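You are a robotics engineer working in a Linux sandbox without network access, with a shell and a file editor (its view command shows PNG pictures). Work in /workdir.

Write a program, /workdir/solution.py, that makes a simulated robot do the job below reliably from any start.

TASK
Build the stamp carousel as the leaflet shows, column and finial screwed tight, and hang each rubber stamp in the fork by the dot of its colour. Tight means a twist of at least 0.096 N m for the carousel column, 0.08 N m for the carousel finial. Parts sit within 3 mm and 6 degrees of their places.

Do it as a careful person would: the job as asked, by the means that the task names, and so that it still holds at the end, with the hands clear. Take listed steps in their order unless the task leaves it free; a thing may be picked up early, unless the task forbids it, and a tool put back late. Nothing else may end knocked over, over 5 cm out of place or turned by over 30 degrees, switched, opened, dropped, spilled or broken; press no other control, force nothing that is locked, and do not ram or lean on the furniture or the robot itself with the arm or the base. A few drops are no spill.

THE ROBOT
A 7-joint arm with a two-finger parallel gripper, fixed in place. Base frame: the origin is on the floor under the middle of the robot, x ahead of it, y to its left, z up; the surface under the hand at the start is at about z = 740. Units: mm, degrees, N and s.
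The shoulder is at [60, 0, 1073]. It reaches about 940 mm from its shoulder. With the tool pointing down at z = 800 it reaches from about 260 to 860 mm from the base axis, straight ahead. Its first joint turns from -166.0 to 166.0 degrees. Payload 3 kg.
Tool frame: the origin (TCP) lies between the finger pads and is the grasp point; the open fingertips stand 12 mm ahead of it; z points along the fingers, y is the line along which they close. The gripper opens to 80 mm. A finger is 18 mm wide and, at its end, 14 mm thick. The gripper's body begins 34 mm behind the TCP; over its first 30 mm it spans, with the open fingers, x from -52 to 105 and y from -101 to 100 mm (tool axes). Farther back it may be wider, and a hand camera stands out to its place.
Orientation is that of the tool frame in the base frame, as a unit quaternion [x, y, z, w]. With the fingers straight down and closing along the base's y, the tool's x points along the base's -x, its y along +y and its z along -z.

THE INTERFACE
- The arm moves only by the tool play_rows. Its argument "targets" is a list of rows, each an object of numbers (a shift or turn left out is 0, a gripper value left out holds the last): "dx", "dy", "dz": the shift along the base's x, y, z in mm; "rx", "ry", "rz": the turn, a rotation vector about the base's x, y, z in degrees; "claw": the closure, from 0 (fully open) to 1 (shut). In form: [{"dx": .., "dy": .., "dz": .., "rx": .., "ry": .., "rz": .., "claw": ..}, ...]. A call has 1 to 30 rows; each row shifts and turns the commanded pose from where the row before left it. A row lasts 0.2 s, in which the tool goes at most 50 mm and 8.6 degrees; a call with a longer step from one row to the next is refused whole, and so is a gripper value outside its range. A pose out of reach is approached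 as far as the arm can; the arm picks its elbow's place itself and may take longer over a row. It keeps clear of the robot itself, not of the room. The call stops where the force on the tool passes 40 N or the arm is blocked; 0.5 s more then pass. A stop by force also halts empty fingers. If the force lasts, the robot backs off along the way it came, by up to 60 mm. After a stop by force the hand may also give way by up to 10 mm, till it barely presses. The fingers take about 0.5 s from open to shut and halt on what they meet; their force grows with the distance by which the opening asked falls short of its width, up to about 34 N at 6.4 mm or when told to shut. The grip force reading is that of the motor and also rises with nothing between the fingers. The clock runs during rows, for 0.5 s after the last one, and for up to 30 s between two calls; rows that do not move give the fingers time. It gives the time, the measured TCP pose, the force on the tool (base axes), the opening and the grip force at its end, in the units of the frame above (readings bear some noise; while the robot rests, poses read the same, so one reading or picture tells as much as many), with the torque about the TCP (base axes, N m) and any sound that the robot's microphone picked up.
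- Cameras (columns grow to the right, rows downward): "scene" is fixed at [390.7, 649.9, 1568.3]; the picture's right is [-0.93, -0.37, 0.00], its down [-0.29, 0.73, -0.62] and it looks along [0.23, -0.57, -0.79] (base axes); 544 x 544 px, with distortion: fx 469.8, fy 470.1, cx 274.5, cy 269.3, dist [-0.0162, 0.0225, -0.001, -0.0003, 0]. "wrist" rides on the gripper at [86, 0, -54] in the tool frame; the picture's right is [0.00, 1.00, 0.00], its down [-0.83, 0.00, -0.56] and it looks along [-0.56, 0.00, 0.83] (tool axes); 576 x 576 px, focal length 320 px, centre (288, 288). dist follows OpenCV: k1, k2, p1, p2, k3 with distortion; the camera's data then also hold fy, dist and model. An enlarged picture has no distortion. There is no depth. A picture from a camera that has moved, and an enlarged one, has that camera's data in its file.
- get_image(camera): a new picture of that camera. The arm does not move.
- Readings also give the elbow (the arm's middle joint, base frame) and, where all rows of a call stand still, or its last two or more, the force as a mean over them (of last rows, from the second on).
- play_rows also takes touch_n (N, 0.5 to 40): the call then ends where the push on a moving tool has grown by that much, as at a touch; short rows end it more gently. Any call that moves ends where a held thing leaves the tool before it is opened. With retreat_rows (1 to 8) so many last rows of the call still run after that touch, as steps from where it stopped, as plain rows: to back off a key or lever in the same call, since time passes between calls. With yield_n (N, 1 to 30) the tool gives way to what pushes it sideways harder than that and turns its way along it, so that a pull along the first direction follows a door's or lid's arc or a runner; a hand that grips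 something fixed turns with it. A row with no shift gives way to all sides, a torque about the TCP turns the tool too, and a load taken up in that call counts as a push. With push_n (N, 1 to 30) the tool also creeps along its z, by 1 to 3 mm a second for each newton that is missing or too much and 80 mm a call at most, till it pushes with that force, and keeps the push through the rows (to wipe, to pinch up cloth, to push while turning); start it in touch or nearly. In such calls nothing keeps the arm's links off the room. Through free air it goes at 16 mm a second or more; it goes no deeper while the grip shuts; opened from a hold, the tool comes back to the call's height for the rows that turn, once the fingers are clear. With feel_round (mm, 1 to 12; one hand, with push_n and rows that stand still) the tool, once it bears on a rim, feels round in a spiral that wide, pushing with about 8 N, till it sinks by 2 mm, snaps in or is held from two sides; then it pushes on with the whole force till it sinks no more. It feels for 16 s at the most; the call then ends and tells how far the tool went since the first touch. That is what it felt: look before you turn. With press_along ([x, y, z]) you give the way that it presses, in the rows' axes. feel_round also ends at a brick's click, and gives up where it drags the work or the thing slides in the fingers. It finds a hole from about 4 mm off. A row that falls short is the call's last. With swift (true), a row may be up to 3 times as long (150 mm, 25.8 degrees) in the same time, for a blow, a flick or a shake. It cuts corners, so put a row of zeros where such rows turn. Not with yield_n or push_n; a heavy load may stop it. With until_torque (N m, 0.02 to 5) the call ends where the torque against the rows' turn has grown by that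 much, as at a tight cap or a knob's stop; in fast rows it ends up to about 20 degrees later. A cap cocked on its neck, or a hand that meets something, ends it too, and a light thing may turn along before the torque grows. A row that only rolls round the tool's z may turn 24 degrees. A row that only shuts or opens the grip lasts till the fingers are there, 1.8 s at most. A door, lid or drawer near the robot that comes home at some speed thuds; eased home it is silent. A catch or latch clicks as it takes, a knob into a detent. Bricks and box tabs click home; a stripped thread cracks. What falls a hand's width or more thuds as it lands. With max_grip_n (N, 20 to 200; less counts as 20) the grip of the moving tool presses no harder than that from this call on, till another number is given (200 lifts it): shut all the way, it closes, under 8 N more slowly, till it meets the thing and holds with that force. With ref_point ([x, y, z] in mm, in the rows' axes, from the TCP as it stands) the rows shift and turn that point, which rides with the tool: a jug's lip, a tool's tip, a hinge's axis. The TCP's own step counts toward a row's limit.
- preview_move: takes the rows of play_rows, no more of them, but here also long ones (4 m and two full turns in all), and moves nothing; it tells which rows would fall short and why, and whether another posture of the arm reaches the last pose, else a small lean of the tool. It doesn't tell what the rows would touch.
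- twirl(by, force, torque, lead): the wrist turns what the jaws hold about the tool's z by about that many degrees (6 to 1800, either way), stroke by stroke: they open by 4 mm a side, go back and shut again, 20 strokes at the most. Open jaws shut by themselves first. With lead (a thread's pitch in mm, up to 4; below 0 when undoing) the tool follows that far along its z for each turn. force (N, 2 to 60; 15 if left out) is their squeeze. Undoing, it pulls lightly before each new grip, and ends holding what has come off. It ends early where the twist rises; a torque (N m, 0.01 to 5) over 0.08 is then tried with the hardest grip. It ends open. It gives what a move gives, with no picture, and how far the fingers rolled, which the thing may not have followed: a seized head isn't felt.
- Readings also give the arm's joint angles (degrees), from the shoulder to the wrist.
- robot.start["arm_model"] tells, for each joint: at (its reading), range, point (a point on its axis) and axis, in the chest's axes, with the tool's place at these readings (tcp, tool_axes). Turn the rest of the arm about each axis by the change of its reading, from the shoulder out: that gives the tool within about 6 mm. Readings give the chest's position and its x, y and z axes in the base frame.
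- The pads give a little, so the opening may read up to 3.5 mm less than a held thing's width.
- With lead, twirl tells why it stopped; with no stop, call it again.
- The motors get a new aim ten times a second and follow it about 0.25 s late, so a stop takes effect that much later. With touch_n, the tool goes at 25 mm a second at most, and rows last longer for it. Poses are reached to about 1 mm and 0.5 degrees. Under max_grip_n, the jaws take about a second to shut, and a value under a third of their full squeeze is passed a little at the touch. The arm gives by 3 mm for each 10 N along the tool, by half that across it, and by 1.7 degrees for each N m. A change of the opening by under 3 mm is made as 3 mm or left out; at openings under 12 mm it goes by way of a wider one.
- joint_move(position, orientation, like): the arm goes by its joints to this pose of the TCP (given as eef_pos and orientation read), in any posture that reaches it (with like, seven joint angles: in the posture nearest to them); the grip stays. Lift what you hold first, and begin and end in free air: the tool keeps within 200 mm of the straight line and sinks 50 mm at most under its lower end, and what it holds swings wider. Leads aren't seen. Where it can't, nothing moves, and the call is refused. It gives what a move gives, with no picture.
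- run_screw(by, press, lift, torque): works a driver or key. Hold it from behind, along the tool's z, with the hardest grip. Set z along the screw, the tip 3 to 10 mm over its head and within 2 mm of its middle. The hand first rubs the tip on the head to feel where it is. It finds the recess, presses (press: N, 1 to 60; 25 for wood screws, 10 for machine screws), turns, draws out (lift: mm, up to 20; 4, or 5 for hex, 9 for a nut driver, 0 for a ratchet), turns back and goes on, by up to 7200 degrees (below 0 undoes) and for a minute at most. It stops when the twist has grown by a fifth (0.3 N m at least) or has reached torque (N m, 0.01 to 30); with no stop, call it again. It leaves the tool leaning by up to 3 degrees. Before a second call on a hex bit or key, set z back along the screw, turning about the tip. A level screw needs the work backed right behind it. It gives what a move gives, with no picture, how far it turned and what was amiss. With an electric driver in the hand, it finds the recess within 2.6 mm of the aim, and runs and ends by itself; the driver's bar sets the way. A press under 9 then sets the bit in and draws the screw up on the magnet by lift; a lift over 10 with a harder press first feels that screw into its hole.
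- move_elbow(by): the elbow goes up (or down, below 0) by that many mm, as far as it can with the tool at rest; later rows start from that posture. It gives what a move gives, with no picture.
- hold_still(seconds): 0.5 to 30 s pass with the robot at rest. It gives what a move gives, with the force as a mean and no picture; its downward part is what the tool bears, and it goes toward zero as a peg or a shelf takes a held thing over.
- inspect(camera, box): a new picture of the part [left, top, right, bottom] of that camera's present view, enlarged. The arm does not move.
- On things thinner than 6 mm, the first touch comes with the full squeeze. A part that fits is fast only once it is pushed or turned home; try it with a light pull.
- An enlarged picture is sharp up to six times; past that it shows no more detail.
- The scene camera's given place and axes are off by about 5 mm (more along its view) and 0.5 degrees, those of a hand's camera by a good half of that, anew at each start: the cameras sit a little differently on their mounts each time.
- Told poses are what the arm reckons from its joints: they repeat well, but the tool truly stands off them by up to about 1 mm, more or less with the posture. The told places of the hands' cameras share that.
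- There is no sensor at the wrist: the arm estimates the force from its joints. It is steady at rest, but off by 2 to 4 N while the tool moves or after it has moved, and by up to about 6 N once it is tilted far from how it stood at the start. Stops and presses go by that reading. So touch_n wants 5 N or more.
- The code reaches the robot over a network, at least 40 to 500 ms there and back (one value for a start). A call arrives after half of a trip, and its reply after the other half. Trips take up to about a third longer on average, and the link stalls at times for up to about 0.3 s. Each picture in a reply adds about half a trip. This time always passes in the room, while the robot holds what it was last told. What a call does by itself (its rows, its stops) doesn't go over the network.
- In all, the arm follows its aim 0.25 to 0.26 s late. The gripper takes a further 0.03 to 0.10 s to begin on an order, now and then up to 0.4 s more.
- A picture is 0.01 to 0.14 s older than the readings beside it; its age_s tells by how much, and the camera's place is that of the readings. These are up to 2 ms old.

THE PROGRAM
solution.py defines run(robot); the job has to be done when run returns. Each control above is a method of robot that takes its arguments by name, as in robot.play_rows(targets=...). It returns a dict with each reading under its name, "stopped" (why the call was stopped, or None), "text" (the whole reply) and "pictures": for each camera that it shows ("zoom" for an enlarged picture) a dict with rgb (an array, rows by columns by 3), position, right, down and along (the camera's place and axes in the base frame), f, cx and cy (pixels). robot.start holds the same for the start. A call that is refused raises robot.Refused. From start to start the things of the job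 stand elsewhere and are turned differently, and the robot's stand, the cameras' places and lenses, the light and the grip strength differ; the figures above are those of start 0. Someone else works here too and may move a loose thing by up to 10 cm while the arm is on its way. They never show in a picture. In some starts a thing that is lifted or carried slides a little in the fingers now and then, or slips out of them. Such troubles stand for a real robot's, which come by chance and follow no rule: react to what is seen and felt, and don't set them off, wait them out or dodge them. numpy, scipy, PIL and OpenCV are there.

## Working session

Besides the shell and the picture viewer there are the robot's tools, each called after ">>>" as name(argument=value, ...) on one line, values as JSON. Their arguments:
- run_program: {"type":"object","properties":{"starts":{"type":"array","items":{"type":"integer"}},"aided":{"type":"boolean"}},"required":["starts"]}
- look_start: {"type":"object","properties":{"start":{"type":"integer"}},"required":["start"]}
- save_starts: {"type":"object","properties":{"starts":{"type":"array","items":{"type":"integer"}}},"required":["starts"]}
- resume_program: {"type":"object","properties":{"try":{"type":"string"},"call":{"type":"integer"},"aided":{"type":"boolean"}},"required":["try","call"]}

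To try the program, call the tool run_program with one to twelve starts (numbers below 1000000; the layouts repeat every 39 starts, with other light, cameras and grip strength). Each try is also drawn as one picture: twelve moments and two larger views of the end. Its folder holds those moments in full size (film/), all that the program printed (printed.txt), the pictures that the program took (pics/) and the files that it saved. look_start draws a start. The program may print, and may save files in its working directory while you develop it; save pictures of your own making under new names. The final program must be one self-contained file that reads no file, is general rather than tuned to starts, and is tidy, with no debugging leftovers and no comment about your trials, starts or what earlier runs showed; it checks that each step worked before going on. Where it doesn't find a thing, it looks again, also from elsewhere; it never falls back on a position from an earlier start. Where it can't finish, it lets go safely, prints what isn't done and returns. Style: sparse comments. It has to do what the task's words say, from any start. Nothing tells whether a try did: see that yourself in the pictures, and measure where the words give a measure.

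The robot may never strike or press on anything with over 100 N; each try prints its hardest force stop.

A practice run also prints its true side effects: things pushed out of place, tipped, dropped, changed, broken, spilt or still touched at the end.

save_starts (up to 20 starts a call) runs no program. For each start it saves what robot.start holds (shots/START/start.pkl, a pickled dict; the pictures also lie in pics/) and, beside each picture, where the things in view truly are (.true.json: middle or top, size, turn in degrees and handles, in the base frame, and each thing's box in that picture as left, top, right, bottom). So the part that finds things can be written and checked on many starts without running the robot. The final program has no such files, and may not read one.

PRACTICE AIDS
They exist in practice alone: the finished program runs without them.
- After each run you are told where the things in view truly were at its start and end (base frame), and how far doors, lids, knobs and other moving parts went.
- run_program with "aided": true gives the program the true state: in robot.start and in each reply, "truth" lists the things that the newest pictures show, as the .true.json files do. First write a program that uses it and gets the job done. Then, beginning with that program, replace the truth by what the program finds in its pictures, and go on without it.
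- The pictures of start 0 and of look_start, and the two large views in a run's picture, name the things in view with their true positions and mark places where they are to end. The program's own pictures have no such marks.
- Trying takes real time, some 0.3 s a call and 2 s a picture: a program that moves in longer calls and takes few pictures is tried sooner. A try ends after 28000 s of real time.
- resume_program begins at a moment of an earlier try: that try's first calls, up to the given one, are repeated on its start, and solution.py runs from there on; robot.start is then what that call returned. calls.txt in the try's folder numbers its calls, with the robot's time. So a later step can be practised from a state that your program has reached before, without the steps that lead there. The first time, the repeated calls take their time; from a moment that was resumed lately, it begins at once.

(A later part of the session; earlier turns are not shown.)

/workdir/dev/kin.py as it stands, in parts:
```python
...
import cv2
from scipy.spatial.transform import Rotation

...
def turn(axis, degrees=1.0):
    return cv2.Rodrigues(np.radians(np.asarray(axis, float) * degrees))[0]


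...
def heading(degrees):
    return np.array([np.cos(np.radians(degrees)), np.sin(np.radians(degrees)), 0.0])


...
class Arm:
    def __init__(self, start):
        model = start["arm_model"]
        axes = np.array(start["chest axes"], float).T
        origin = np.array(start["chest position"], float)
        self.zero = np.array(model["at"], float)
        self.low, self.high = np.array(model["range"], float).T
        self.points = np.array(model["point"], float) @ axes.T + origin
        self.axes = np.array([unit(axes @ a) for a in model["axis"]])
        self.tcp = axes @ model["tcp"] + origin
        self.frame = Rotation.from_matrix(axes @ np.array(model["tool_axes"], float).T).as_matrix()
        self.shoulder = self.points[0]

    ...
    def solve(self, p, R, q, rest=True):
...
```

>>> run_program(starts=[1,4,9,20,28,37], aided=true)

```text
start 1: the program ran to its end; ended at 73 s after 62 calls; force stops 0; side effects: none; picture: runs/007_start1/film.png
truly, at the start (base frame, mm): carousel wheel middle [695.0, 525.0, 755.0], turned -124.0 degrees; brass collar middle [523.0, 349.0, 744.0], turned -147.0 degrees; red rubber stamp middle [573.0, -146.0, 776.0], turned 175.0 degrees; orange rubber stamp middle [740.0, -163.0, 776.0], turned -90.0 degrees; yellow rubber stamp middle [446.0, 8.0, 776.0], turned -162.0 degrees; green rubber stamp middle [549.0, -36.0, 776.0], turned -104.0 degrees; blue rubber stamp middle [682.0, -11.0, 776.0], turned -80.0 degrees; purple rubber stamp middle [660.0, -89.0, 776.0], turned -157.0 degrees; pink rubber stamp middle [411.0, -199.0, 776.0], turned 7.0 degrees; brown rubber stamp middle [544.0, -234.0, 776.0], turned -94.0 degrees; black rubber stamp middle [721.0, -233.0, 776.0], turned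 -93.0 degrees; white rubber stamp middle [483.0, -67.0, 776.0], turned -84.0 degrees; carousel column middle [500.0, 149.0, 757.0], turned 138.0 degrees; carousel finial middle [389.0, 142.0, 755.0], turned -132.0 degrees; carousel foot middle [610.0, 100.0, 761.0], turned -90.0 degrees
truly, at the end (base frame, mm): carousel wheel middle [695.0, 525.0, 755.0], turned -124.0 degrees; brass collar middle [523.0, 349.0, 744.0], turned -147.0 degrees; red rubber stamp middle [573.0, -146.0, 776.0], turned 175.0 degrees; orange rubber stamp middle [740.0, -163.0, 776.0], turned -90.0 degrees; yellow rubber stamp middle [446.0, 8.0, 776.0], turned -162.0 degrees; green rubber stamp middle [549.0, -36.0, 776.0], turned -104.0 degrees; blue rubber stamp middle [682.0, -11.0, 776.0], turned -80.0 degrees; purple rubber stamp middle [660.0, -89.0, 776.0], turned -157.0 degrees; pink rubber stamp middle [411.0, -199.0, 776.0], turned 7.0 degrees; brown rubber stamp middle [544.0, -234.0, 776.0], turned -94.0 degrees; black rubber stamp middle [721.0, -233.0, 776.0], turned -93.0 degrees; white rubber stamp middle [483.0, -67.0, 776.0], turned -84.0 degrees; carousel column middle [500.0, 149.0, 757.0], turned 138.0 degrees; carousel finial middle [389.0, 142.0, 755.0], turned -132.0 degrees; carousel foot middle [610.0, 100.0, 761.0], turned -90.0 degrees; carousel leaflet middle [897.0, 115.0, 873.0], turned -79.0 degrees

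start 4: the program ran to its end; ended at 82 s after 62 calls; force stops 0; side effects: none; picture: runs/007_start4/film.png
truly, at the start (base frame, mm): carousel wheel middle [398.0, 680.0, 755.0], turned 48.0 degrees; brass collar middle [571.0, 604.0, 744.0], turned -89.0 degrees; red rubber stamp middle [574.0, 143.0, 776.0], turned -56.0 degrees; orange rubber stamp middle [765.0, 311.0, 776.0], turned -63.0 degrees; yellow rubber stamp middle [639.0, 276.0, 776.0], turned 41.0 degrees; green rubber stamp middle [717.0, 252.0, 776.0], turned -23.0 degrees; blue rubber stamp middle [697.0, 458.0, 776.0], turned -169.0 degrees; purple rubber stamp middle [803.0, 230.0, 776.0], turned 55.0 degrees; pink rubber stamp middle [691.0, 182.0, 776.0], turned 72.0 degrees; brown rubber stamp middle [812.0, 97.0, 776.0], turned 120.0 degrees; black rubber stamp middle [896.0, 257.0, 776.0], turned -2.0 degrees; white rubber stamp middle [710.0, 119.0, 776.0], turned 87.0 degrees; carousel column middle [322.0, 413.0, 757.0], turned 110.0 degrees; carousel finial middle [166.0, 661.0, 755.0], turned -88.0 degrees
truly, at the end (base frame, mm): carousel wheel middle [398.0, 680.0, 755.0], turned 48.0 degrees; brass collar middle [571.0, 604.0, 744.0], turned -89.0 degrees; red rubber stamp middle [574.0, 143.0, 776.0], turned -56.0 degrees; orange rubber stamp middle [765.0, 311.0, 776.0], turned -63.0 degrees; yellow rubber stamp middle [639.0, 276.0, 776.0], turned 41.0 degrees; green rubber stamp middle [717.0, 252.0, 776.0], turned -23.0 degrees; blue rubber stamp middle [697.0, 458.0, 776.0], turned -169.0 degrees; purple rubber stamp middle [803.0, 230.0, 776.0], turned 55.0 degrees; pink rubber stamp middle [691.0, 182.0, 776.0], turned 72.0 degrees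; brown rubber stamp middle [812.0, 97.0, 776.0], turned 120.0 degrees; black rubber stamp middle [896.0, 257.0, 776.0], turned -2.0 degrees; white rubber stamp middle [710.0, 119.0, 776.0], turned 87.0 degrees; carousel column middle [322.0, 413.0, 757.0], turned 110.0 degrees; carousel finial middle [166.0, 661.0, 755.0], turned -88.0 degrees; carousel foot middle [573.0, 432.0, 761.0], turned -45.0 degrees; carousel leaflet middle [809.0, 580.0, 873.0], turned -51.0 degrees

start 9: the program ran to its end; ended at 62 s after 62 calls; force stops 0; side effects: none; picture: runs/007_start9/film.png
truly, at the start (base frame, mm): carousel wheel middle [826.0, 175.0, 755.0], turned 44.0 degrees; brass collar middle [636.0, 161.0, 744.0], turned 148.0 degrees; red rubber stamp middle [534.0, -463.0, 776.0], turned -138.0 degrees; orange rubber stamp middle [732.0, -269.0, 776.0], turned 83.0 degrees; yellow rubber stamp middle [411.0, -355.0, 776.0], turned 41.0 degrees; green rubber stamp middle [582.0, -343.0, 776.0], turned -144.0 degrees; blue rubber stamp middle [718.0, -326.0, 776.0], turned -87.0 degrees; purple rubber stamp middle [783.0, -327.0, 776.0], turned 136.0 degrees; pink rubber stamp middle [462.0, -411.0, 776.0], turned 17.0 degrees; brown rubber stamp middle [593.0, -491.0, 776.0], turned -65.0 degrees; black rubber stamp middle [701.0, -505.0, 776.0], turned 175.0 degrees; white rubber stamp middle [519.0, -314.0, 776.0], turned -21.0 degrees; carousel column middle [506.0, -62.0, 757.0], turned 172.0 degrees; carousel finial middle [445.0, -3.0, 755.0], turned -6.0 degrees; carousel foot middle [610.0, -200.0, 761.0], turned -90.0 degrees
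truly, at the end (base frame, mm): carousel wheel middle [826.0, 175.0, 755.0], turned 44.0 degrees; brass collar middle [636.0, 161.0, 744.0], turned 148.0 degrees; red rubber stamp middle [534.0, -463.0, 776.0], turned -138.0 degrees; orange rubber stamp middle [732.0, -269.0, 776.0], turned 83.0 degrees; yellow rubber stamp middle [411.0, -355.0, 776.0], turned 41.0 degrees; green rubber stamp middle [582.0, -343.0, 776.0], turned -144.0 degrees; blue rubber stamp middle [718.0, -326.0, 776.0], turned -87.0 degrees; purple rubber stamp middle [783.0, -327.0, 776.0], turned 136.0 degrees; pink rubber stamp middle [462.0, -411.0, 776.0], turned 17.0 degrees; brown rubber stamp middle [593.0, -491.0, 776.0], turned -65.0 degrees; black rubber stamp middle [701.0, -505.0, 776.0], turned 175.0 degrees; white rubber stamp middle [519.0, -314.0, 776.0], turned -21.0 degrees; carousel column middle [506.0, -62.0, 757.0], turned 172.0 degrees; carousel finial middle [445.0, -3.0, 755.0], turned -6.0 degrees; carousel foot middle [610.0, -200.0, 761.0], turned -90.0 degrees; carousel leaflet middle [939.0, -236.0, 873.0], turned -95.0 degrees

start 20: the program ran to its end; ended at 69 s after 62 calls; force stops 0; side effects: none; picture: runs/007_start20/film.png
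truly, at the start (base frame, mm): carousel wheel middle [679.0, 632.0, 755.0], turned -124.0 degrees; brass collar middle [472.0, 262.0, 744.0], turned 83.0 degrees; red rubber stamp middle [540.0, 1.0, 776.0], turned -99.0 degrees; orange rubber stamp middle [653.0, -73.0, 776.0], turned -116.0 degrees; yellow rubber stamp middle [404.0, 92.0, 776.0], turned -70.0 degrees; green rubber stamp middle [672.0, 95.0, 776.0], turned 47.0 degrees; blue rubber stamp middle [494.0, 49.0, 776.0], turned -96.0 degrees; purple rubber stamp middle [717.0, -29.0, 776.0], turned 23.0 degrees; pink rubber stamp middle [622.0, -6.0, 776.0], turned -166.0 degrees; brown rubber stamp middle [531.0, -213.0, 776.0], turned -50.0 degrees; black rubber stamp middle [719.0, -171.0, 776.0], turned -61.0 degrees; white rubber stamp middle [387.0, 16.0, 776.0], turned -113.0 degrees; carousel column middle [551.0, 314.0, 815.0], turned -129.0 degrees; carousel finial middle [431.0, 590.0, 755.0], turned 51.0 degrees; carousel foot middle [610.0, 200.0, 761.0], turned -90.0 degrees
truly, at the end (base frame, mm): carousel wheel middle [679.0, 632.0, 755.0], turned -124.0 degrees; brass collar middle [472.0, 262.0, 744.0], turned 83.0 degrees; red rubber stamp middle [540.0, 1.0, 776.0], turned -99.0 degrees; orange rubber stamp middle [653.0, -73.0, 776.0], turned -116.0 degrees; yellow rubber stamp middle [404.0, 92.0, 776.0], turned -70.0 degrees; green rubber stamp middle [672.0, 95.0, 776.0], turned 47.0 degrees; blue rubber stamp middle [494.0, 49.0, 776.0], turned -96.0 degrees; purple rubber stamp middle [717.0, -29.0, 776.0], turned 23.0 degrees; pink rubber stamp middle [622.0, -6.0, 776.0], turned -166.0 degrees; brown rubber stamp middle [531.0, -213.0, 776.0], turned -50.0 degrees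; black rubber stamp middle [719.0, -171.0, 776.0], turned -61.0 degrees; white rubber stamp middle [387.0, 16.0, 776.0], turned -113.0 degrees; carousel column middle [551.0, 314.0, 815.0], turned -129.0 degrees; carousel finial middle [431.0, 590.0, 755.0], turned 51.0 degrees; carousel foot middle [610.0, 200.0, 761.0], turned -90.0 degrees; carousel leaflet middle [915.0, 218.0, 873.0], turned -98.0 degrees

start 28: the program ran to its end; ended at 63 s after 62 calls; force stops 0; side effects: none; picture: runs/007_start28/film.png
truly, at the start (base frame, mm): carousel wheel middle [408.0, 702.0, 755.0], turned -6.0 degrees; brass collar middle [232.0, 466.0, 744.0], turned -146.0 degrees; red rubber stamp middle [688.0, 98.0, 776.0], turned 25.0 degrees; orange rubber stamp middle [797.0, 191.0, 776.0], turned -29.0 degrees; yellow rubber stamp middle [618.0, 139.0, 776.0], turned 16.0 degrees; green rubber stamp middle [599.0, 216.0, 776.0], turned -156.0 degrees; blue rubber stamp middle [764.0, 247.0, 776.0], turned 43.0 degrees; purple rubber stamp middle [915.0, 245.0, 776.0], turned 37.0 degrees; pink rubber stamp middle [819.0, 116.0, 776.0], turned -10.0 degrees; brown rubber stamp middle [779.0, -5.0, 776.0], turned -21.0 degrees; black rubber stamp middle [934.0, 184.0, 776.0], turned 168.0 degrees; white rubber stamp middle [590.0, 43.0, 776.0], turned 149.0 degrees; carousel column middle [429.0, 386.0, 757.0], turned -43.0 degrees; carousel finial middle [318.0, 254.0, 755.0], turned 81.0 degrees; carousel foot middle [643.0, 361.0, 761.0], turned -45.0 degrees
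truly, at the end (base frame, mm): carousel wheel middle [408.0, 702.0, 755.0], turned -6.0 degrees; brass collar middle [232.0, 466.0, 744.0], turned -146.0 degrees; red rubber stamp middle [688.0, 98.0, 776.0], turned 25.0 degrees; orange rubber stamp middle [797.0, 191.0, 776.0], turned -29.0 degrees; yellow rubber stamp middle [618.0, 139.0, 776.0], turned 16.0 degrees; green rubber stamp middle [599.0, 216.0, 776.0], turned -156.0 degrees; blue rubber stamp middle [764.0, 247.0, 776.0], turned 43.0 degrees; purple rubber stamp middle [915.0, 245.0, 776.0], turned 37.0 degrees; pink rubber stamp middle [819.0, 116.0, 776.0], turned -10.0 degrees; brown rubber stamp middle [779.0, -5.0, 776.0], turned -21.0 degrees; black rubber stamp middle [934.0, 184.0, 776.0], turned 168.0 degrees; white rubber stamp middle [590.0, 43.0, 776.0], turned 149.0 degrees; carousel column middle [429.0, 386.0, 757.0], turned -43.0 degrees; carousel finial middle [318.0, 254.0, 755.0], turned 81.0 degrees; carousel foot middle [643.0, 361.0, 761.0], turned -45.0 degrees; carousel leaflet middle [876.0, 602.0, 873.0], turned -48.0 degrees

start 37: the program ran to its end; ended at 64 s after 62 calls; force stops 0; side effects: none; picture: runs/007_start37/film.png
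truly, at the start (base frame, mm): carousel wheel middle [207.0, 836.0, 755.0], turned -48.0 degrees; brass collar middle [211.0, 545.0, 744.0], turned -122.0 degrees; red rubber stamp middle [560.0, 411.0, 776.0], turned -135.0 degrees; orange rubber stamp middle [585.0, 612.0, 776.0], turned -72.0 degrees; yellow rubber stamp middle [308.0, 498.0, 776.0], turned -142.0 degrees; green rubber stamp middle [500.0, 571.0, 776.0], turned 66.0 degrees; blue rubber stamp middle [404.0, 447.0, 776.0], turned 142.0 degrees; purple rubber stamp middle [558.0, 485.0, 776.0], turned -27.0 degrees; pink rubber stamp middle [394.0, 272.0, 776.0], turned 102.0 degrees; brown rubber stamp middle [635.0, 317.0, 776.0], turned -31.0 degrees; black rubber stamp middle [628.0, 463.0, 776.0], turned -72.0 degrees; white rubber stamp middle [413.0, 337.0, 776.0], turned -67.0 degrees; carousel column middle [105.0, 651.0, 757.0], turned -176.0 degrees; carousel finial middle [32.0, 684.0, 755.0], turned 40.0 degrees; carousel foot middle [360.0, 644.0, 761.0], turned -45.0 degrees
truly, at the end (base frame, mm): carousel wheel middle [207.0, 836.0, 755.0], turned -48.0 degrees; brass collar middle [211.0, 545.0, 744.0], turned -122.0 degrees; red rubber stamp middle [560.0, 411.0, 776.0], turned -135.0 degrees; orange rubber stamp middle [585.0, 612.0, 776.0], turned -72.0 degrees; yellow rubber stamp middle [308.0, 498.0, 776.0], turned -142.0 degrees; green rubber stamp middle [500.0, 571.0, 776.0], turned 66.0 degrees; blue rubber stamp middle [404.0, 447.0, 776.0], turned 142.0 degrees; purple rubber stamp middle [558.0, 485.0, 776.0], turned -27.0 degrees; pink rubber stamp middle [394.0, 272.0, 776.0], turned 102.0 degrees; brown rubber stamp middle [635.0, 317.0, 776.0], turned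 -31.0 degrees; black rubber stamp middle [628.0, 463.0, 776.0], turned -72.0 degrees; white rubber stamp middle [413.0, 337.0, 776.0], turned -67.0 degrees; carousel column middle [105.0, 651.0, 757.0], turned -176.0 degrees; carousel finial middle [32.0, 684.0, 755.0], turned 40.0 degrees; carousel foot middle [360.0, 644.0, 761.0], turned -45.0 degrees; carousel leaflet middle [649.0, 787.0, 873.0], turned -35.0 degrees
```

```bash
cd /workdir; ls runs/007_start1; python3 - <<'E'
import pickle,numpy as np,cv2
rows=[]
for s in (4,9,37):
    log,T,st=pickle.load(open(f'runs/007_start{s}/log.pkl','rb'))
    rows.append(np.hstack([cv2.resize(p['rgb'],(432,432),interpolation=cv2.INTER_AREA) for t,p in log if t=='survey']))
cv2.imwrite('pics/m.png',np.vstack(rows)[...,::-1])
E
```

```text
calls.txt
film
film.png
log.pkl
pics
printed.txt
solution.py
```

View /workdir/pics/m.png

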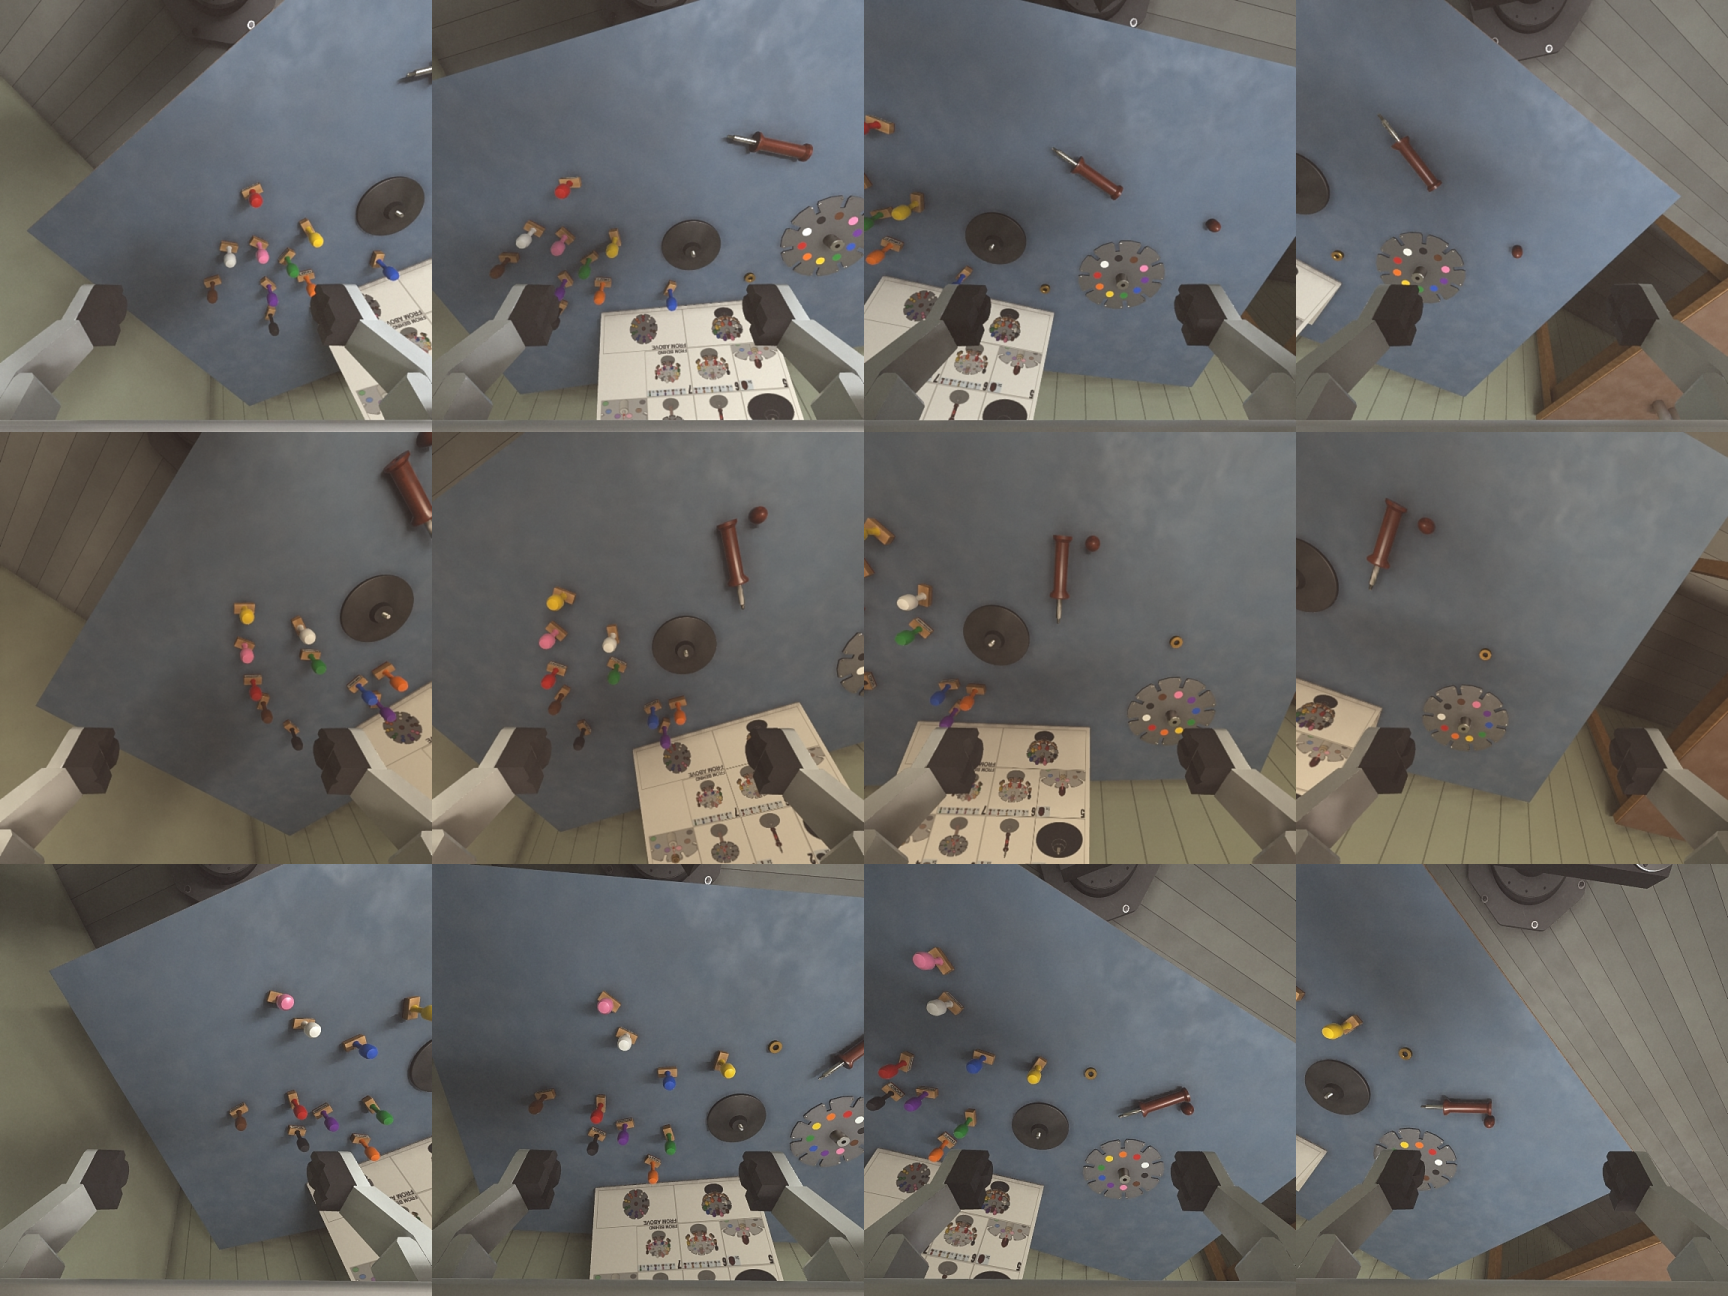

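```bash
cd /workdir/dev; cat > see.py <<'E'


def lathe(profile, at=(0, 0), sides=40):
    angles = np.linspace(0, 2 * np.pi, sides, endpoint=False)
    rings = [np.c_[at[0] + r * np.cos(angles), at[1] + r * np.sin(angles), np.full(sides, z)] for r, z in profile]
    return np.vstack(rings)


def cuboid(xs, ys, zs):
    return np.array([(x, y, z) for x in xs for y in ys for z in zs], float)


class View:
    """A picture, with the camera's told pose corrected by the shared mounting error."""

    def __init__(self, picture, mount=None, width=None):
        self.rgb = np.asarray(picture["rgb"], np.float32)
        self.told = np.array(picture["position"], float)
        self.axes = Rotation.from_matrix(np.array([picture[k] for k in ("right", "down", "along")]).T).as_matrix()
        self.f = picture["f"]
        self.centre = np.array([picture["cx"], picture["cy"]]) - 0.5
        self.size = self.rgb.shape[0]
        self.mount = np.zeros(6) if mount is None else mount
        self.width = width
        self.hand_R = self.axes @ LENS_AXES.T
        self.hand_p = self.told - self.hand_R @ LENS
        r, g, b = self.rgb.transpose(2, 0, 1)
        self.tones = np.dstack([(r + g + b) / 3, 1.5 * (r - b), 1.5 * (g - (r + b) / 2)])
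        self.grains = {}

    @property
    def eye(self):
        return self.told + self.axes @ self.mount[:3]

    @property
    def R(self):
        return self.axes @ turn(self.mount[3:])

    def project(self, points):
        local = (points - self.eye) @ self.R
        return self.centre + self.f * local[..., :2] / np.maximum(local[..., 2:], 1.0)

    def scale(self, point):
        return self.f / max((point - self.eye) @ self.R[:, 2], 1.0)

    def onto(self, uv, height):
        rays = np.concatenate([(uv - self.centre) / self.f, np.ones_like(uv[..., :1])], -1) @ self.R.T
        return self.eye + rays * (height - self.eye[2]) / np.minimum(rays[..., 2:], -1e-3)

    def holds(self, uv, margin=3):
        return ((uv >= margin) & (uv <= self.size - 1 - margin)).all(-1)

    def fingers(self):
        if self.width is None:
            return []
        pieces = [PALM_FACE] + [(f + Y * self.width / 2) * [1, side, 1] for f in FINGER for side in (-1, 1)]
        return [piece @ self.hand_R.T + self.hand_p for piece in pieces]

    def grain(self, blur):
        """Edge direction (as a doubled angle) times edge strength, 0 to 1."""
        blur = round(max(blur, 0.7), 1)
        if blur not in self.grains:
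            smooth = cv2.GaussianBlur(self.tones, (0, 0), blur)
            gx, gy = (cv2.Sobel(smooth, cv2.CV_32F, *d) * (blur + 0.7) / 8 for d in ((1, 0), (0, 1)))
            xx, yy, xy = (gx * gx).sum(2), (gy * gy).sum(2), (gx * gy).sum(2)
            norm = xx + yy + (0.03 * smooth[..., 0] + 1.5) ** 2
            self.grains[blur] = np.dstack([(xx - yy) / norm, 2 * xy / norm])
        return self.grains[blur]


def sample(image, uv):
    flat = np.asarray(uv, np.float32).reshape(-1, 2)
    count = len(flat)
    flat = np.vstack([flat, np.zeros((-count % 512 + 512, 2), np.float32)]).reshape(-1, 512, 2)
    values = cv2.remap(image, flat, None, cv2.INTER_LINEAR, borderMode=cv2.BORDER_REPLICATE)
    return values.reshape(-1, *image.shape[2:])[:count].reshape(*uv.shape[:-1], *image.shape[2:])


class Hull:
    def __init__(self, view, points):
        uv = view.project(points)
        order = cv2.convexHull(uv.astype(np.float32), returnPoints=False).ravel()
        self.first, self.second = order, np.roll(order, -1)
        self.corners = uv[order]
        sides = uv[self.second] - self.corners
        self.lengths = np.maximum(np.linalg.norm(sides, axis=1), 1e-9)
        self.normals = sides[:, ::-1] * [1, -1] / self.lengths[:, None]
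        self.offsets = (self.normals * self.corners).sum(1)
        self.distance = np.linalg.norm(points.mean(0) - view.eye)

    def outside(self, uv):
        return (uv @ self.normals.T - self.offsets).max(-1)


def outline(view, pieces, others=(), spacing=1.0):
    """Points on the visible edges of convex pieces, their outward normals in the picture, and their piece."""
    hulls = [Hull(view, points) for _, points in pieces]
    scale = view.scale(pieces[0][1].mean(0))
    step = max(spacing * scale, 1.5)
    found = []
    for i, (hull, (stuff, points)) in enumerate(zip(hulls, pieces)):
        ends = np.cumsum(hull.lengths)
        if stuff is None or ends[-1] > 20 * view.size:
            continue
        along = np.arange(step / 2, ends[-1], step)
        side = np.searchsorted(ends, along)
        share = ((ends[side] - along) / hull.lengths[side])[:, None]
        spots = points[hull.first[side]] * share + points[hull.second[side]] * (1 - share)
        normals = hull.normals[side]
        uv = view.project(spots)
        keep = view.holds(uv)
        for j, other in enumerate(hulls):
            if j != i and (pieces[j][0] == stuff or other.distance < hull.distance):
                keep &= other.outside(uv + normals * 0.15 * scale) > 0
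        found.append((spots[keep], normals[keep], np.full(keep.sum(), i)))
    if not found:
        return np.zeros((0, 3)), np.zeros((0, 2)), np.zeros(0, int)
    spots, normals, owner = (np.concatenate(c) for c in zip(*found))
    uv = view.project(spots)
    keep = np.ones(len(uv), bool)
    for points in view.fingers():
        keep &= Hull(view, points).outside(uv) > 2
    for points in others:
        hull = Hull(view, points)
        keep &= (hull.outside(uv) > 1) | (np.linalg.norm(spots - view.eye, axis=1) < hull.distance)
    return spots[keep], normals[keep], owner[keep]


def edges(view, uv, normals, reach):
    """How far along its normal each point is from the nearest strong edge, and how sure that edge is."""
    step = max(0.5, reach / 14)
    count = int(reach / step) + 4
    steps = np.arange(-count, count + 1) * step
    across = np.array([-1.0, 0.0, 1.0])[:, None, None, None] * max(step, 0.8) * (normals[:, None, ::-1] * [1, -1])
    profile = sample(view.tones, uv[:, None] + steps[:, None] * normals[:, None] + across).mean(0)
    profile = gaussian_filter1d(profile, 1.2, axis=1, mode="nearest")
    slope = np.linalg.norm(profile[:, 2:] - profile[:, :-2], axis=2)
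    steps = steps[1:-1]
    peaks = (slope[:, 1:-1] >= slope[:, :-2]) & (slope[:, 1:-1] > slope[:, 2:])
    floor = 0.02 * profile[:, count, :1] + 1.5
    merit = peaks * np.sqrt(np.maximum(slope[:, 1:-1] - floor, 0)) * np.exp(-(steps[1:-1] / reach) ** 2)
    best, rows = merit.argmax(1) + 1, np.arange(len(uv))
    left, middle, right = (slope[rows, best + k] for k in (-1, 0, 1))
    shift = np.clip(0.5 * (right - left) / np.maximum(2 * middle - left - right, 1e-6), -0.5, 0.5)
    sure = np.clip(middle / floor[:, 0] - 1, 0, 1) * (merit.max(1) > 0)
    return steps[best] + shift * step, sure
E
sed -i 's/^from scipy.spatial.transform import Rotation/from scipy.ndimage import gaussian_filter1d\nfrom scipy.spatial.transform import Rotation/' kin.py
cat > geo.py <<'E'
import pickle,sys
exec(open('kin.py').read()); exec(open('see.py').read())
np.set_printoptions(precision=2,suppress=True,linewidth=200)
LENS=np.array([86.0,0,-53.6]); LENS_AXES=turn(Y,-34.22)@np.array([[0,1,0],[-1,0,0],[0,0,1.]]).T
FINGER=[cuboid((-10,10),(-1,15),(-12,13)),cuboid((-12,12),(2,28),(-40,-9))]; PALM_FACE=cuboid((-20,25),(-100,100),(-60,-37))
G=dict(
 foot=dict(r=66,z1=1,z2=6,r3=64.5,z3=7.5,rs=4,zs0=26,zs1=39.5,rs2=2.7,zs2=42),
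 wheel=dict(zd=3.6,rd=58,rr=9.4,rh=14,zh1=29,rh2=13,zh2=30,ro=5.2),
 collar=dict(r=11,z0=0.5,z1=8.4,r2=10.4,z2=9,ro=5.2,zo=8.2),
 finial=dict(r0=11.5,r1=12.5,z1=2,r2=12.5,z2=16,r3=10,z3=23,r4=5,z4=28.5,r5=1,z5=30),
 column=dict(r0=15.5,z1=4.5,r=11,z2=9,z3=87.5,r4=18,z4=95,z5=99.5,rs=4.9,z6=138.5,rs2=3.6,z7=140,rt=2.9,z8=149.3,rt2=1.5,z9=151),
 stamp=dict(a=19,b=9,z0=2.5,z1=15,rn=4.3,r2=8,z2=45,r3=11.5,z3=49,r4=11.8,z4=64,r5=8.5,z5=71,ar=18,br=8))
def shape(k,g):
    g=type('o',(),g)
    if k=='foot': return [('iron',lathe([(g.r,g.z1),(g.r,g.z2),(g.r3,g.z3)],sides=64)),('steel',lathe([(g.rs,g.zs0),(g.rs,g.zs1),(g.rs2,g.zs2)]))]
    if k=='wheel': return [('steel',lathe([(g.rh,g.zd),(g.rh,g.zh1),(g.rh2,g.zh2)])),('hole',lathe([(g.ro,g.zh2)]))]+[(i,lathe([(g.rr,g.zd)],g.rd*heading(36*i))) for i in range(10)]
    if k=='collar': return [('brass',lathe([(g.r,g.z0),(g.r,g.z1),(g.r2,g.z2)]))]
    if k=='finial': return [('w',lathe([(g.r0,0),(g.r1,g.z1),(g.r2,g.z2),(g.r3,g.z3),(g.r4,g.z4),(g.r5,g.z5)]))]
    if k=='column': return [('w',lathe([(g.r,g.z2),(g.r,g.z3)])),('w',lathe([(g.r0,0),(g.r0,g.z1),(g.r,g.z2)])),('w',lathe([(g.r,g.z3),(g.r4,g.z4),(g.r4,g.z5)])),('s',lathe([(g.rs,g.z5),(g.rs,g.z6),(g.rs2,g.z7)])),('s',lathe([(g.rt,g.z7),(g.rt,g.z8),(g.rt2,g.z9)]))]
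    if k=='stamp': return [('p',lathe([(g.r2,g.z2),(g.r3,g.z3),(g.r4,g.z4),(g.r5,g.z5)])),('p',lathe([(g.rn,g.z1+3),(g.rn,g.z2)])),('w',cuboid((-g.a,g.a),(-g.b,g.b),(g.z0,g.z1))),('w',cuboid((-g.ar,g.ar),(-g.br,g.br),(0,g.z0)))]
def kind(n): return n.split()[-1]
def load(s):
    log,T,st=pickle.load(open(f'../runs/007_start{s}/log.pkl','rb')); return log,T
def pose0(t):
    k=kind(t['name']); c=np.array(t['centre'])
    if k=='column' and t['tilt']>10:
        R=turn(Z,t['yaw'])@turn(Y,-88.5); return c-75.5*R[:,2],R
    return np.array([c[0],c[1],740.]),turn(Z,t['yaw'])
def draw(v,pcs,img=None):
    img=v.rgb.astype(np.uint8).copy() if img is None else img
    P,n,o=outline(v,pcs,spacing=1.0)
    for u in v.project(P): cv2.circle(img,tuple((u*16).astype(int)),8,(0,255,0),-1,cv2.LINE_AA,4)
    return img
if __name__=='__main__':
    log,T=load(4); ims=[]
    for tag,p in log:
        if tag=='wheel': tag='carousel wheel'
        if tag in T:
            v=View(p,width=80); pp,R=pose0(T[tag]); ims.append(draw(v,[(s,V@R.T+pp) for s,V in shape(kind(tag),G[kind(tag)])]))
    ims=[cv2.resize(i,(300,300),interpolation=cv2.INTER_AREA) for i in ims[:18]]
    cv2.imwrite('../pics/m.png',np.vstack([np.hstack(ims[i:i+6]) for i in (0,6,12)])[...,::-1])
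    v=View(log[0][1]); print(v.hand_R, v.hand_p)
E
python3 geo.py
```

```text
[[-0.98 -0.14 -0.14]
 [-0.14  0.99 -0.02]
 [ 0.14 -0.   -0.99]] [ 495.4    61.59 1129.91]
```

View /workdir/pics/m.png

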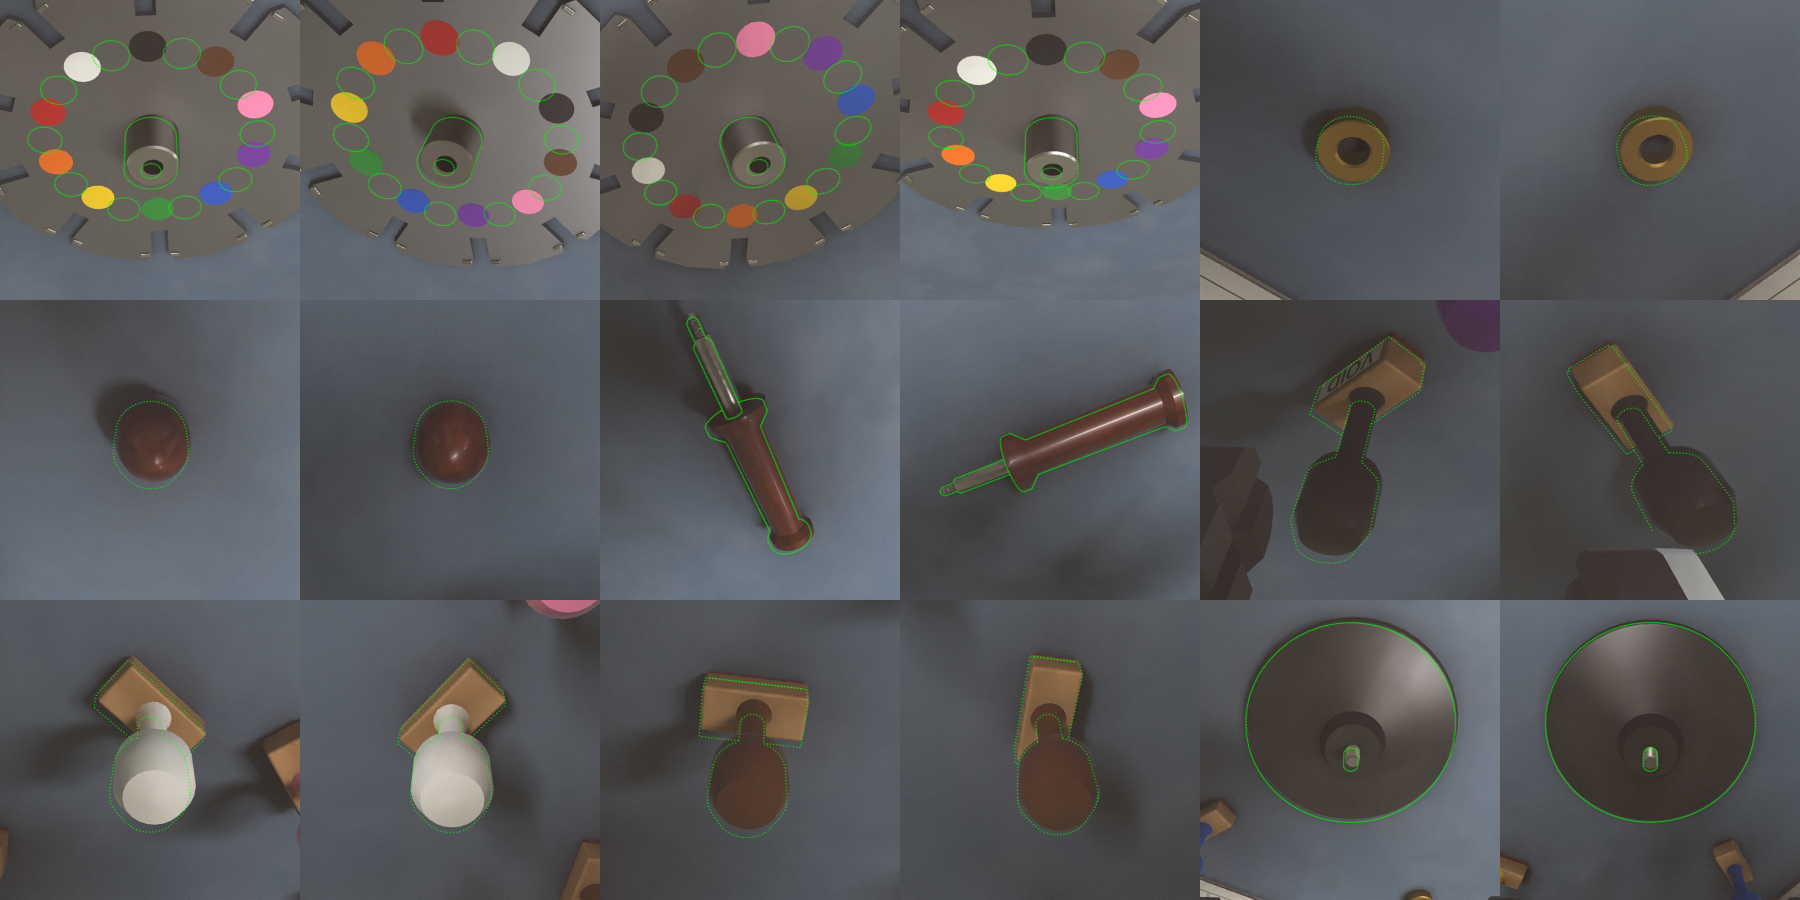

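```bash
cd /workdir/dev; cat > ba.py <<'E'
exec(open('geo.py').read().split("if __name__")[0])
from scipy.spatial import cKDTree
starts=[1,4,9,20,28,37]
idx={}
def slot(key,n,sig):
    if key not in idx:
        idx[key]=np.arange(len(SIG),len(SIG)+n); SIG.extend(np.broadcast_to(sig,n))
    return idx[key]
SIG=[]; obs=[]; poses={}; mounts={}; shifts={}
G['stamp'].update(r2=8.5,z2=44,z3=47,r3=12,r4=12,z4=63,z5=70)
G0={k:dict(v) for k,v in G.items()}
for k in G: slot(k,len(G[k]),1.0)
for s in starts:
    log,T=load(s); mounts[s]=np.zeros(6); slot(s,6,[3,3,3,.4,.4,.4])
    for i,(tag,p) in enumerate(log):
        if tag=='wheel': tag='carousel wheel'
        if tag in T:
            if (s,tag) not in poses:
                pp,R=pose0(T[tag])
                if 'wheel' in tag: R=R@turn(Z,18)
                poses[s,tag]=[pp,R]; lying=R[2,2]<.5
                slot((s,tag),6,[3,3,2 if lying else .01]+([1.,1,3] if lying else [.01,.01,3]))
            v=View(p,mounts[s],80); obs.append((s,tag,v,i)); slot((s,i),3,.25)
N=len(SIG); SIG=np.array(SIG); tot=np.zeros(N)
def dense(k,g,pi):
    V=shape(k,g)[pi][1]; return V
for it,reach in enumerate([4,4,3,2,2,1.5,1,1,.8,.6,.6,.6]):
    H=np.diag(1/SIG**2); b=-tot/SIG**2; stats={}
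    dV={k:[np.stack([ (shape(k,{**G[k],n:G[k][n]+1})[pi][1]-V) for n in G[k]],-1) for pi,(s_,V) in enumerate(shape(k,G[k]))] for k in G}
    for s,tag,v,i in obs:
        k=kind(tag); pp,R=poses[s,tag]; pcs=[(m,V@R.T+pp) for m,V in shape(k,G[k])]
        P,n,o=outline(v,pcs,spacing=1.0 if k not in('foot','wheel') else 2)
        if len(P)<10: continue
        uv=v.project(P); sc=v.scale(pp); d,sure=edges(v,uv,n,reach*sc)
        g=np.stack([((v.project(P+.01*e)-uv)*n).sum(1)/.01 for e in np.eye(3)],1)
        D=np.zeros((len(P),3,len(G[k])))
        for pi in set(o):
            h=Hull(v,pcs[pi][1]); V=pcs[pi][1]; A,B=V[h.first],V[h.second]; Q=P[o==pi][:,None]
            t=np.clip(((Q-A)*(B-A)).sum(2)/((B-A)**2).sum(1),0,1); j=np.linalg.norm(A+t[...,None]*(B-A)-Q,axis=2).argmin(1); t=t[np.arange(len(j)),j][:,None,None]
            D[o==pi]=dV[k][pi][h.first[j]]*(1-t)+dV[k][pi][h.second[j]]*t
        J=np.hstack([np.einsum('ni,nik->nk',g@R,D)*(it>=3),-g@v.axes,-np.radians(np.cross(P-v.eye,g))@v.axes,g,np.radians(np.cross(P-pp,g)),-g])/sc
        ii=np.r_[idx[k],idx[s],idx[s,tag],idx[s,i]]; d=d/sc
        w=sure/(1+(d/(.3*reach))**2)**2/.3**2
        H[np.ix_(ii,ii)]+=J.T@(J*w[:,None]); b[ii]+=J.T@(w*d)
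        stats.setdefault(k,[]).append(((abs(d)<.3)*sure).mean())
    x=np.linalg.solve(H,b); tot+=x
    for k in G:
        for n,dx in zip(G[k],x[idx[k]]): G[k][n]+=dx
    for s in starts: mounts[s]+=x[idx[s]]
    for key,pr in poses.items(): pr[0]=pr[0]+x[idx[key]][:3]; pr[1]=turn(x[idx[key]][3:])@pr[1]
    for s,tag,v,i in obs: v.told+=x[idx[s,i]]
print({k:round(np.mean(v),2) for k,v in stats.items()})
for k in G: print(k,{n:round(float(x),2) for n,x in G[k].items()})
for s in starts:
    print(s,mounts[s],np.std([tot[idx[s,i]] for s_,_,_,i in obs if s_==s],0),[np.round(tot[idx[key]][:2],1).tolist() for key in poses if key[0]==s and 'col' not in key[1]])
    print('   col',poses[s,'carousel column'][0],poses[s,'carousel column'][1][:,2])
pickle.dump((G,poses,mounts),open('ba.pkl','wb'))
ims=[]
for s,tag,v,i in obs:
    if s==28:
        pp,R=poses[s,tag]; ims.append(draw(v,[(m,V@R.T+pp) for m,V in shape(kind(tag),G[kind(tag)])])[96:480,96:480])
ims=[ims[i] for i in (1,4,6,8,10,12,14,len(ims)-1)]
cv2.imwrite('../pics/m.png',np.vstack([np.hstack(ims[i:i+4]) for i in (0,4)])[...,::-1])
E
time python3 ba.py
```

```text
{'wheel': np.float32(0.97), 'collar': np.float32(0.97), 'finial': np.float32(0.66), 'column': np.float32(0.79), 'stamp': np.float32(0.86), 'foot': np.float32(0.89)}
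foot {'r': 65.73, 'z1': 2.53, 'z2': 5.57, 'r3': 65.21, 'z3': 6.77, 'rs': 4.0, 'zs0': 28.11, 'zs1': 39.12, 'rs2': 2.88, 'zs2': 41.87}
wheel {'zd': 3.74, 'rd': 57.95, 'rr': 9.47, 'rh': 14.01, 'zh1': 27.2, 'rh2': 12.96, 'zh2': 29.59, 'ro': 5.28}
collar {'r': 11.83, 'z0': 6.93, 'z1': 7.53, 'r2': 10.4, 'z2': 9.0, 'ro': 5.2, 'zo': 8.2}
finial {'r0': 11.5, 'r1': 12.0, 'z1': 0.47, 'r2': 12.45, 'z2': 15.19, 'r3': 10.55, 'z3': 21.67, 'r4': 5.0, 'z4': 28.5, 'r5': 1.0, 'z5': 30.0}
column {'r0': 15.86, 'z1': 5.04, 'r': 11.38, 'z2': 10.01, 'z3': 87.69, 'r4': 17.84, 'z4': 95.7, 'z5': 99.85, 'rs': 4.79, 'z6': 138.35, 'rs2': 4.3, 'z7': 139.51, 'rt': 2.73, 'z8': 149.31, 'rt2': 1.29, 'z9': 150.56}
stamp {'a': 18.84, 'b': 8.88, 'z0': 2.95, 'z1': 14.96, 'rn': 4.47, 'r2': 10.15, 'z2': 46.2, 'r3': 11.94, 'z3': 49.44, 'r4': 11.97, 'z4': 63.48, 'r5': 8.97, 'z5': 69.53, 'ar': 18.09, 'br': 7.82}
1 [ 0.73  0.54 -3.11 -0.45 -0.05 -0.04] [0.08 0.09 0.12] [[-0.9, -0.2], [-0.7, -0.2], [-0.3, -0.2], [-0.7, 0.2], [-0.7, -0.7], [-0.2, -0.4]]
   col [443.38 198.06 754.21] [ 0.75 -0.66  0.03]
4 [-0.86  1.11  1.36 -0.06 -0.09  0.15] [0.11 0.08 0.07] [[0.3, -0.6], [0.3, -0.5], [-0.7, -0.8], [-0.6, -0.4], [-0.3, -1.1], [-0.2, -1.0]]
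   col [296.11 482.89 754.39] [ 0.34 -0.94  0.03]
9 [-0.16 -1.93  7.89  0.01  0.01 -0.25] [0.13 0.14 0.11] [[0.4, 0.3], [0.7, -0.2], [1.0, 0.7], [1.0, -0.4], [0.7, -0.1], [0.6, 0.1]]
   col [431.62 -51.7  754.37] [ 0.99 -0.13  0.03]
20 [-0.66 -0.78 -2.07  0.01 -0.02 -0.09] [0.07 0.12 0.08] [[0.5, -0.4], [-0.1, 0.2], [0.0, 0.3], [0.5, -0.4], [-0.0, 0.3], [0.1, 0.2]]
   col [551.58 314.36 740.  ] [-0.  0.  1.]
28 [ 0.26  1.41 -1.53  0.15  0.08 -0.03] [0.1  0.07 0.13] [[0.3, 0.7], [-0.3, 0.5], [0.3, 1.0], [0.7, 0.6], [0.8, 0.9], [0.6, 0.7]]
   col [484.23 335.49 754.6 ] [-0.73  0.68  0.03]
37 [-0.94 -0.3  -1.73  0.26 -0.11 -0.34] [0.09 0.05 0.1 ] [[0.5, -0.2], [0.6, -0.3], [-0.0, -0.2], [0.6, 0.0], [0.6, 0.0], [0.7, -0.3]]
   col [ 30.43 645.08 754.53] [1.   0.07 0.03]
real	0m7.193s
user	0m6.483s
sys	0m0.873s
```

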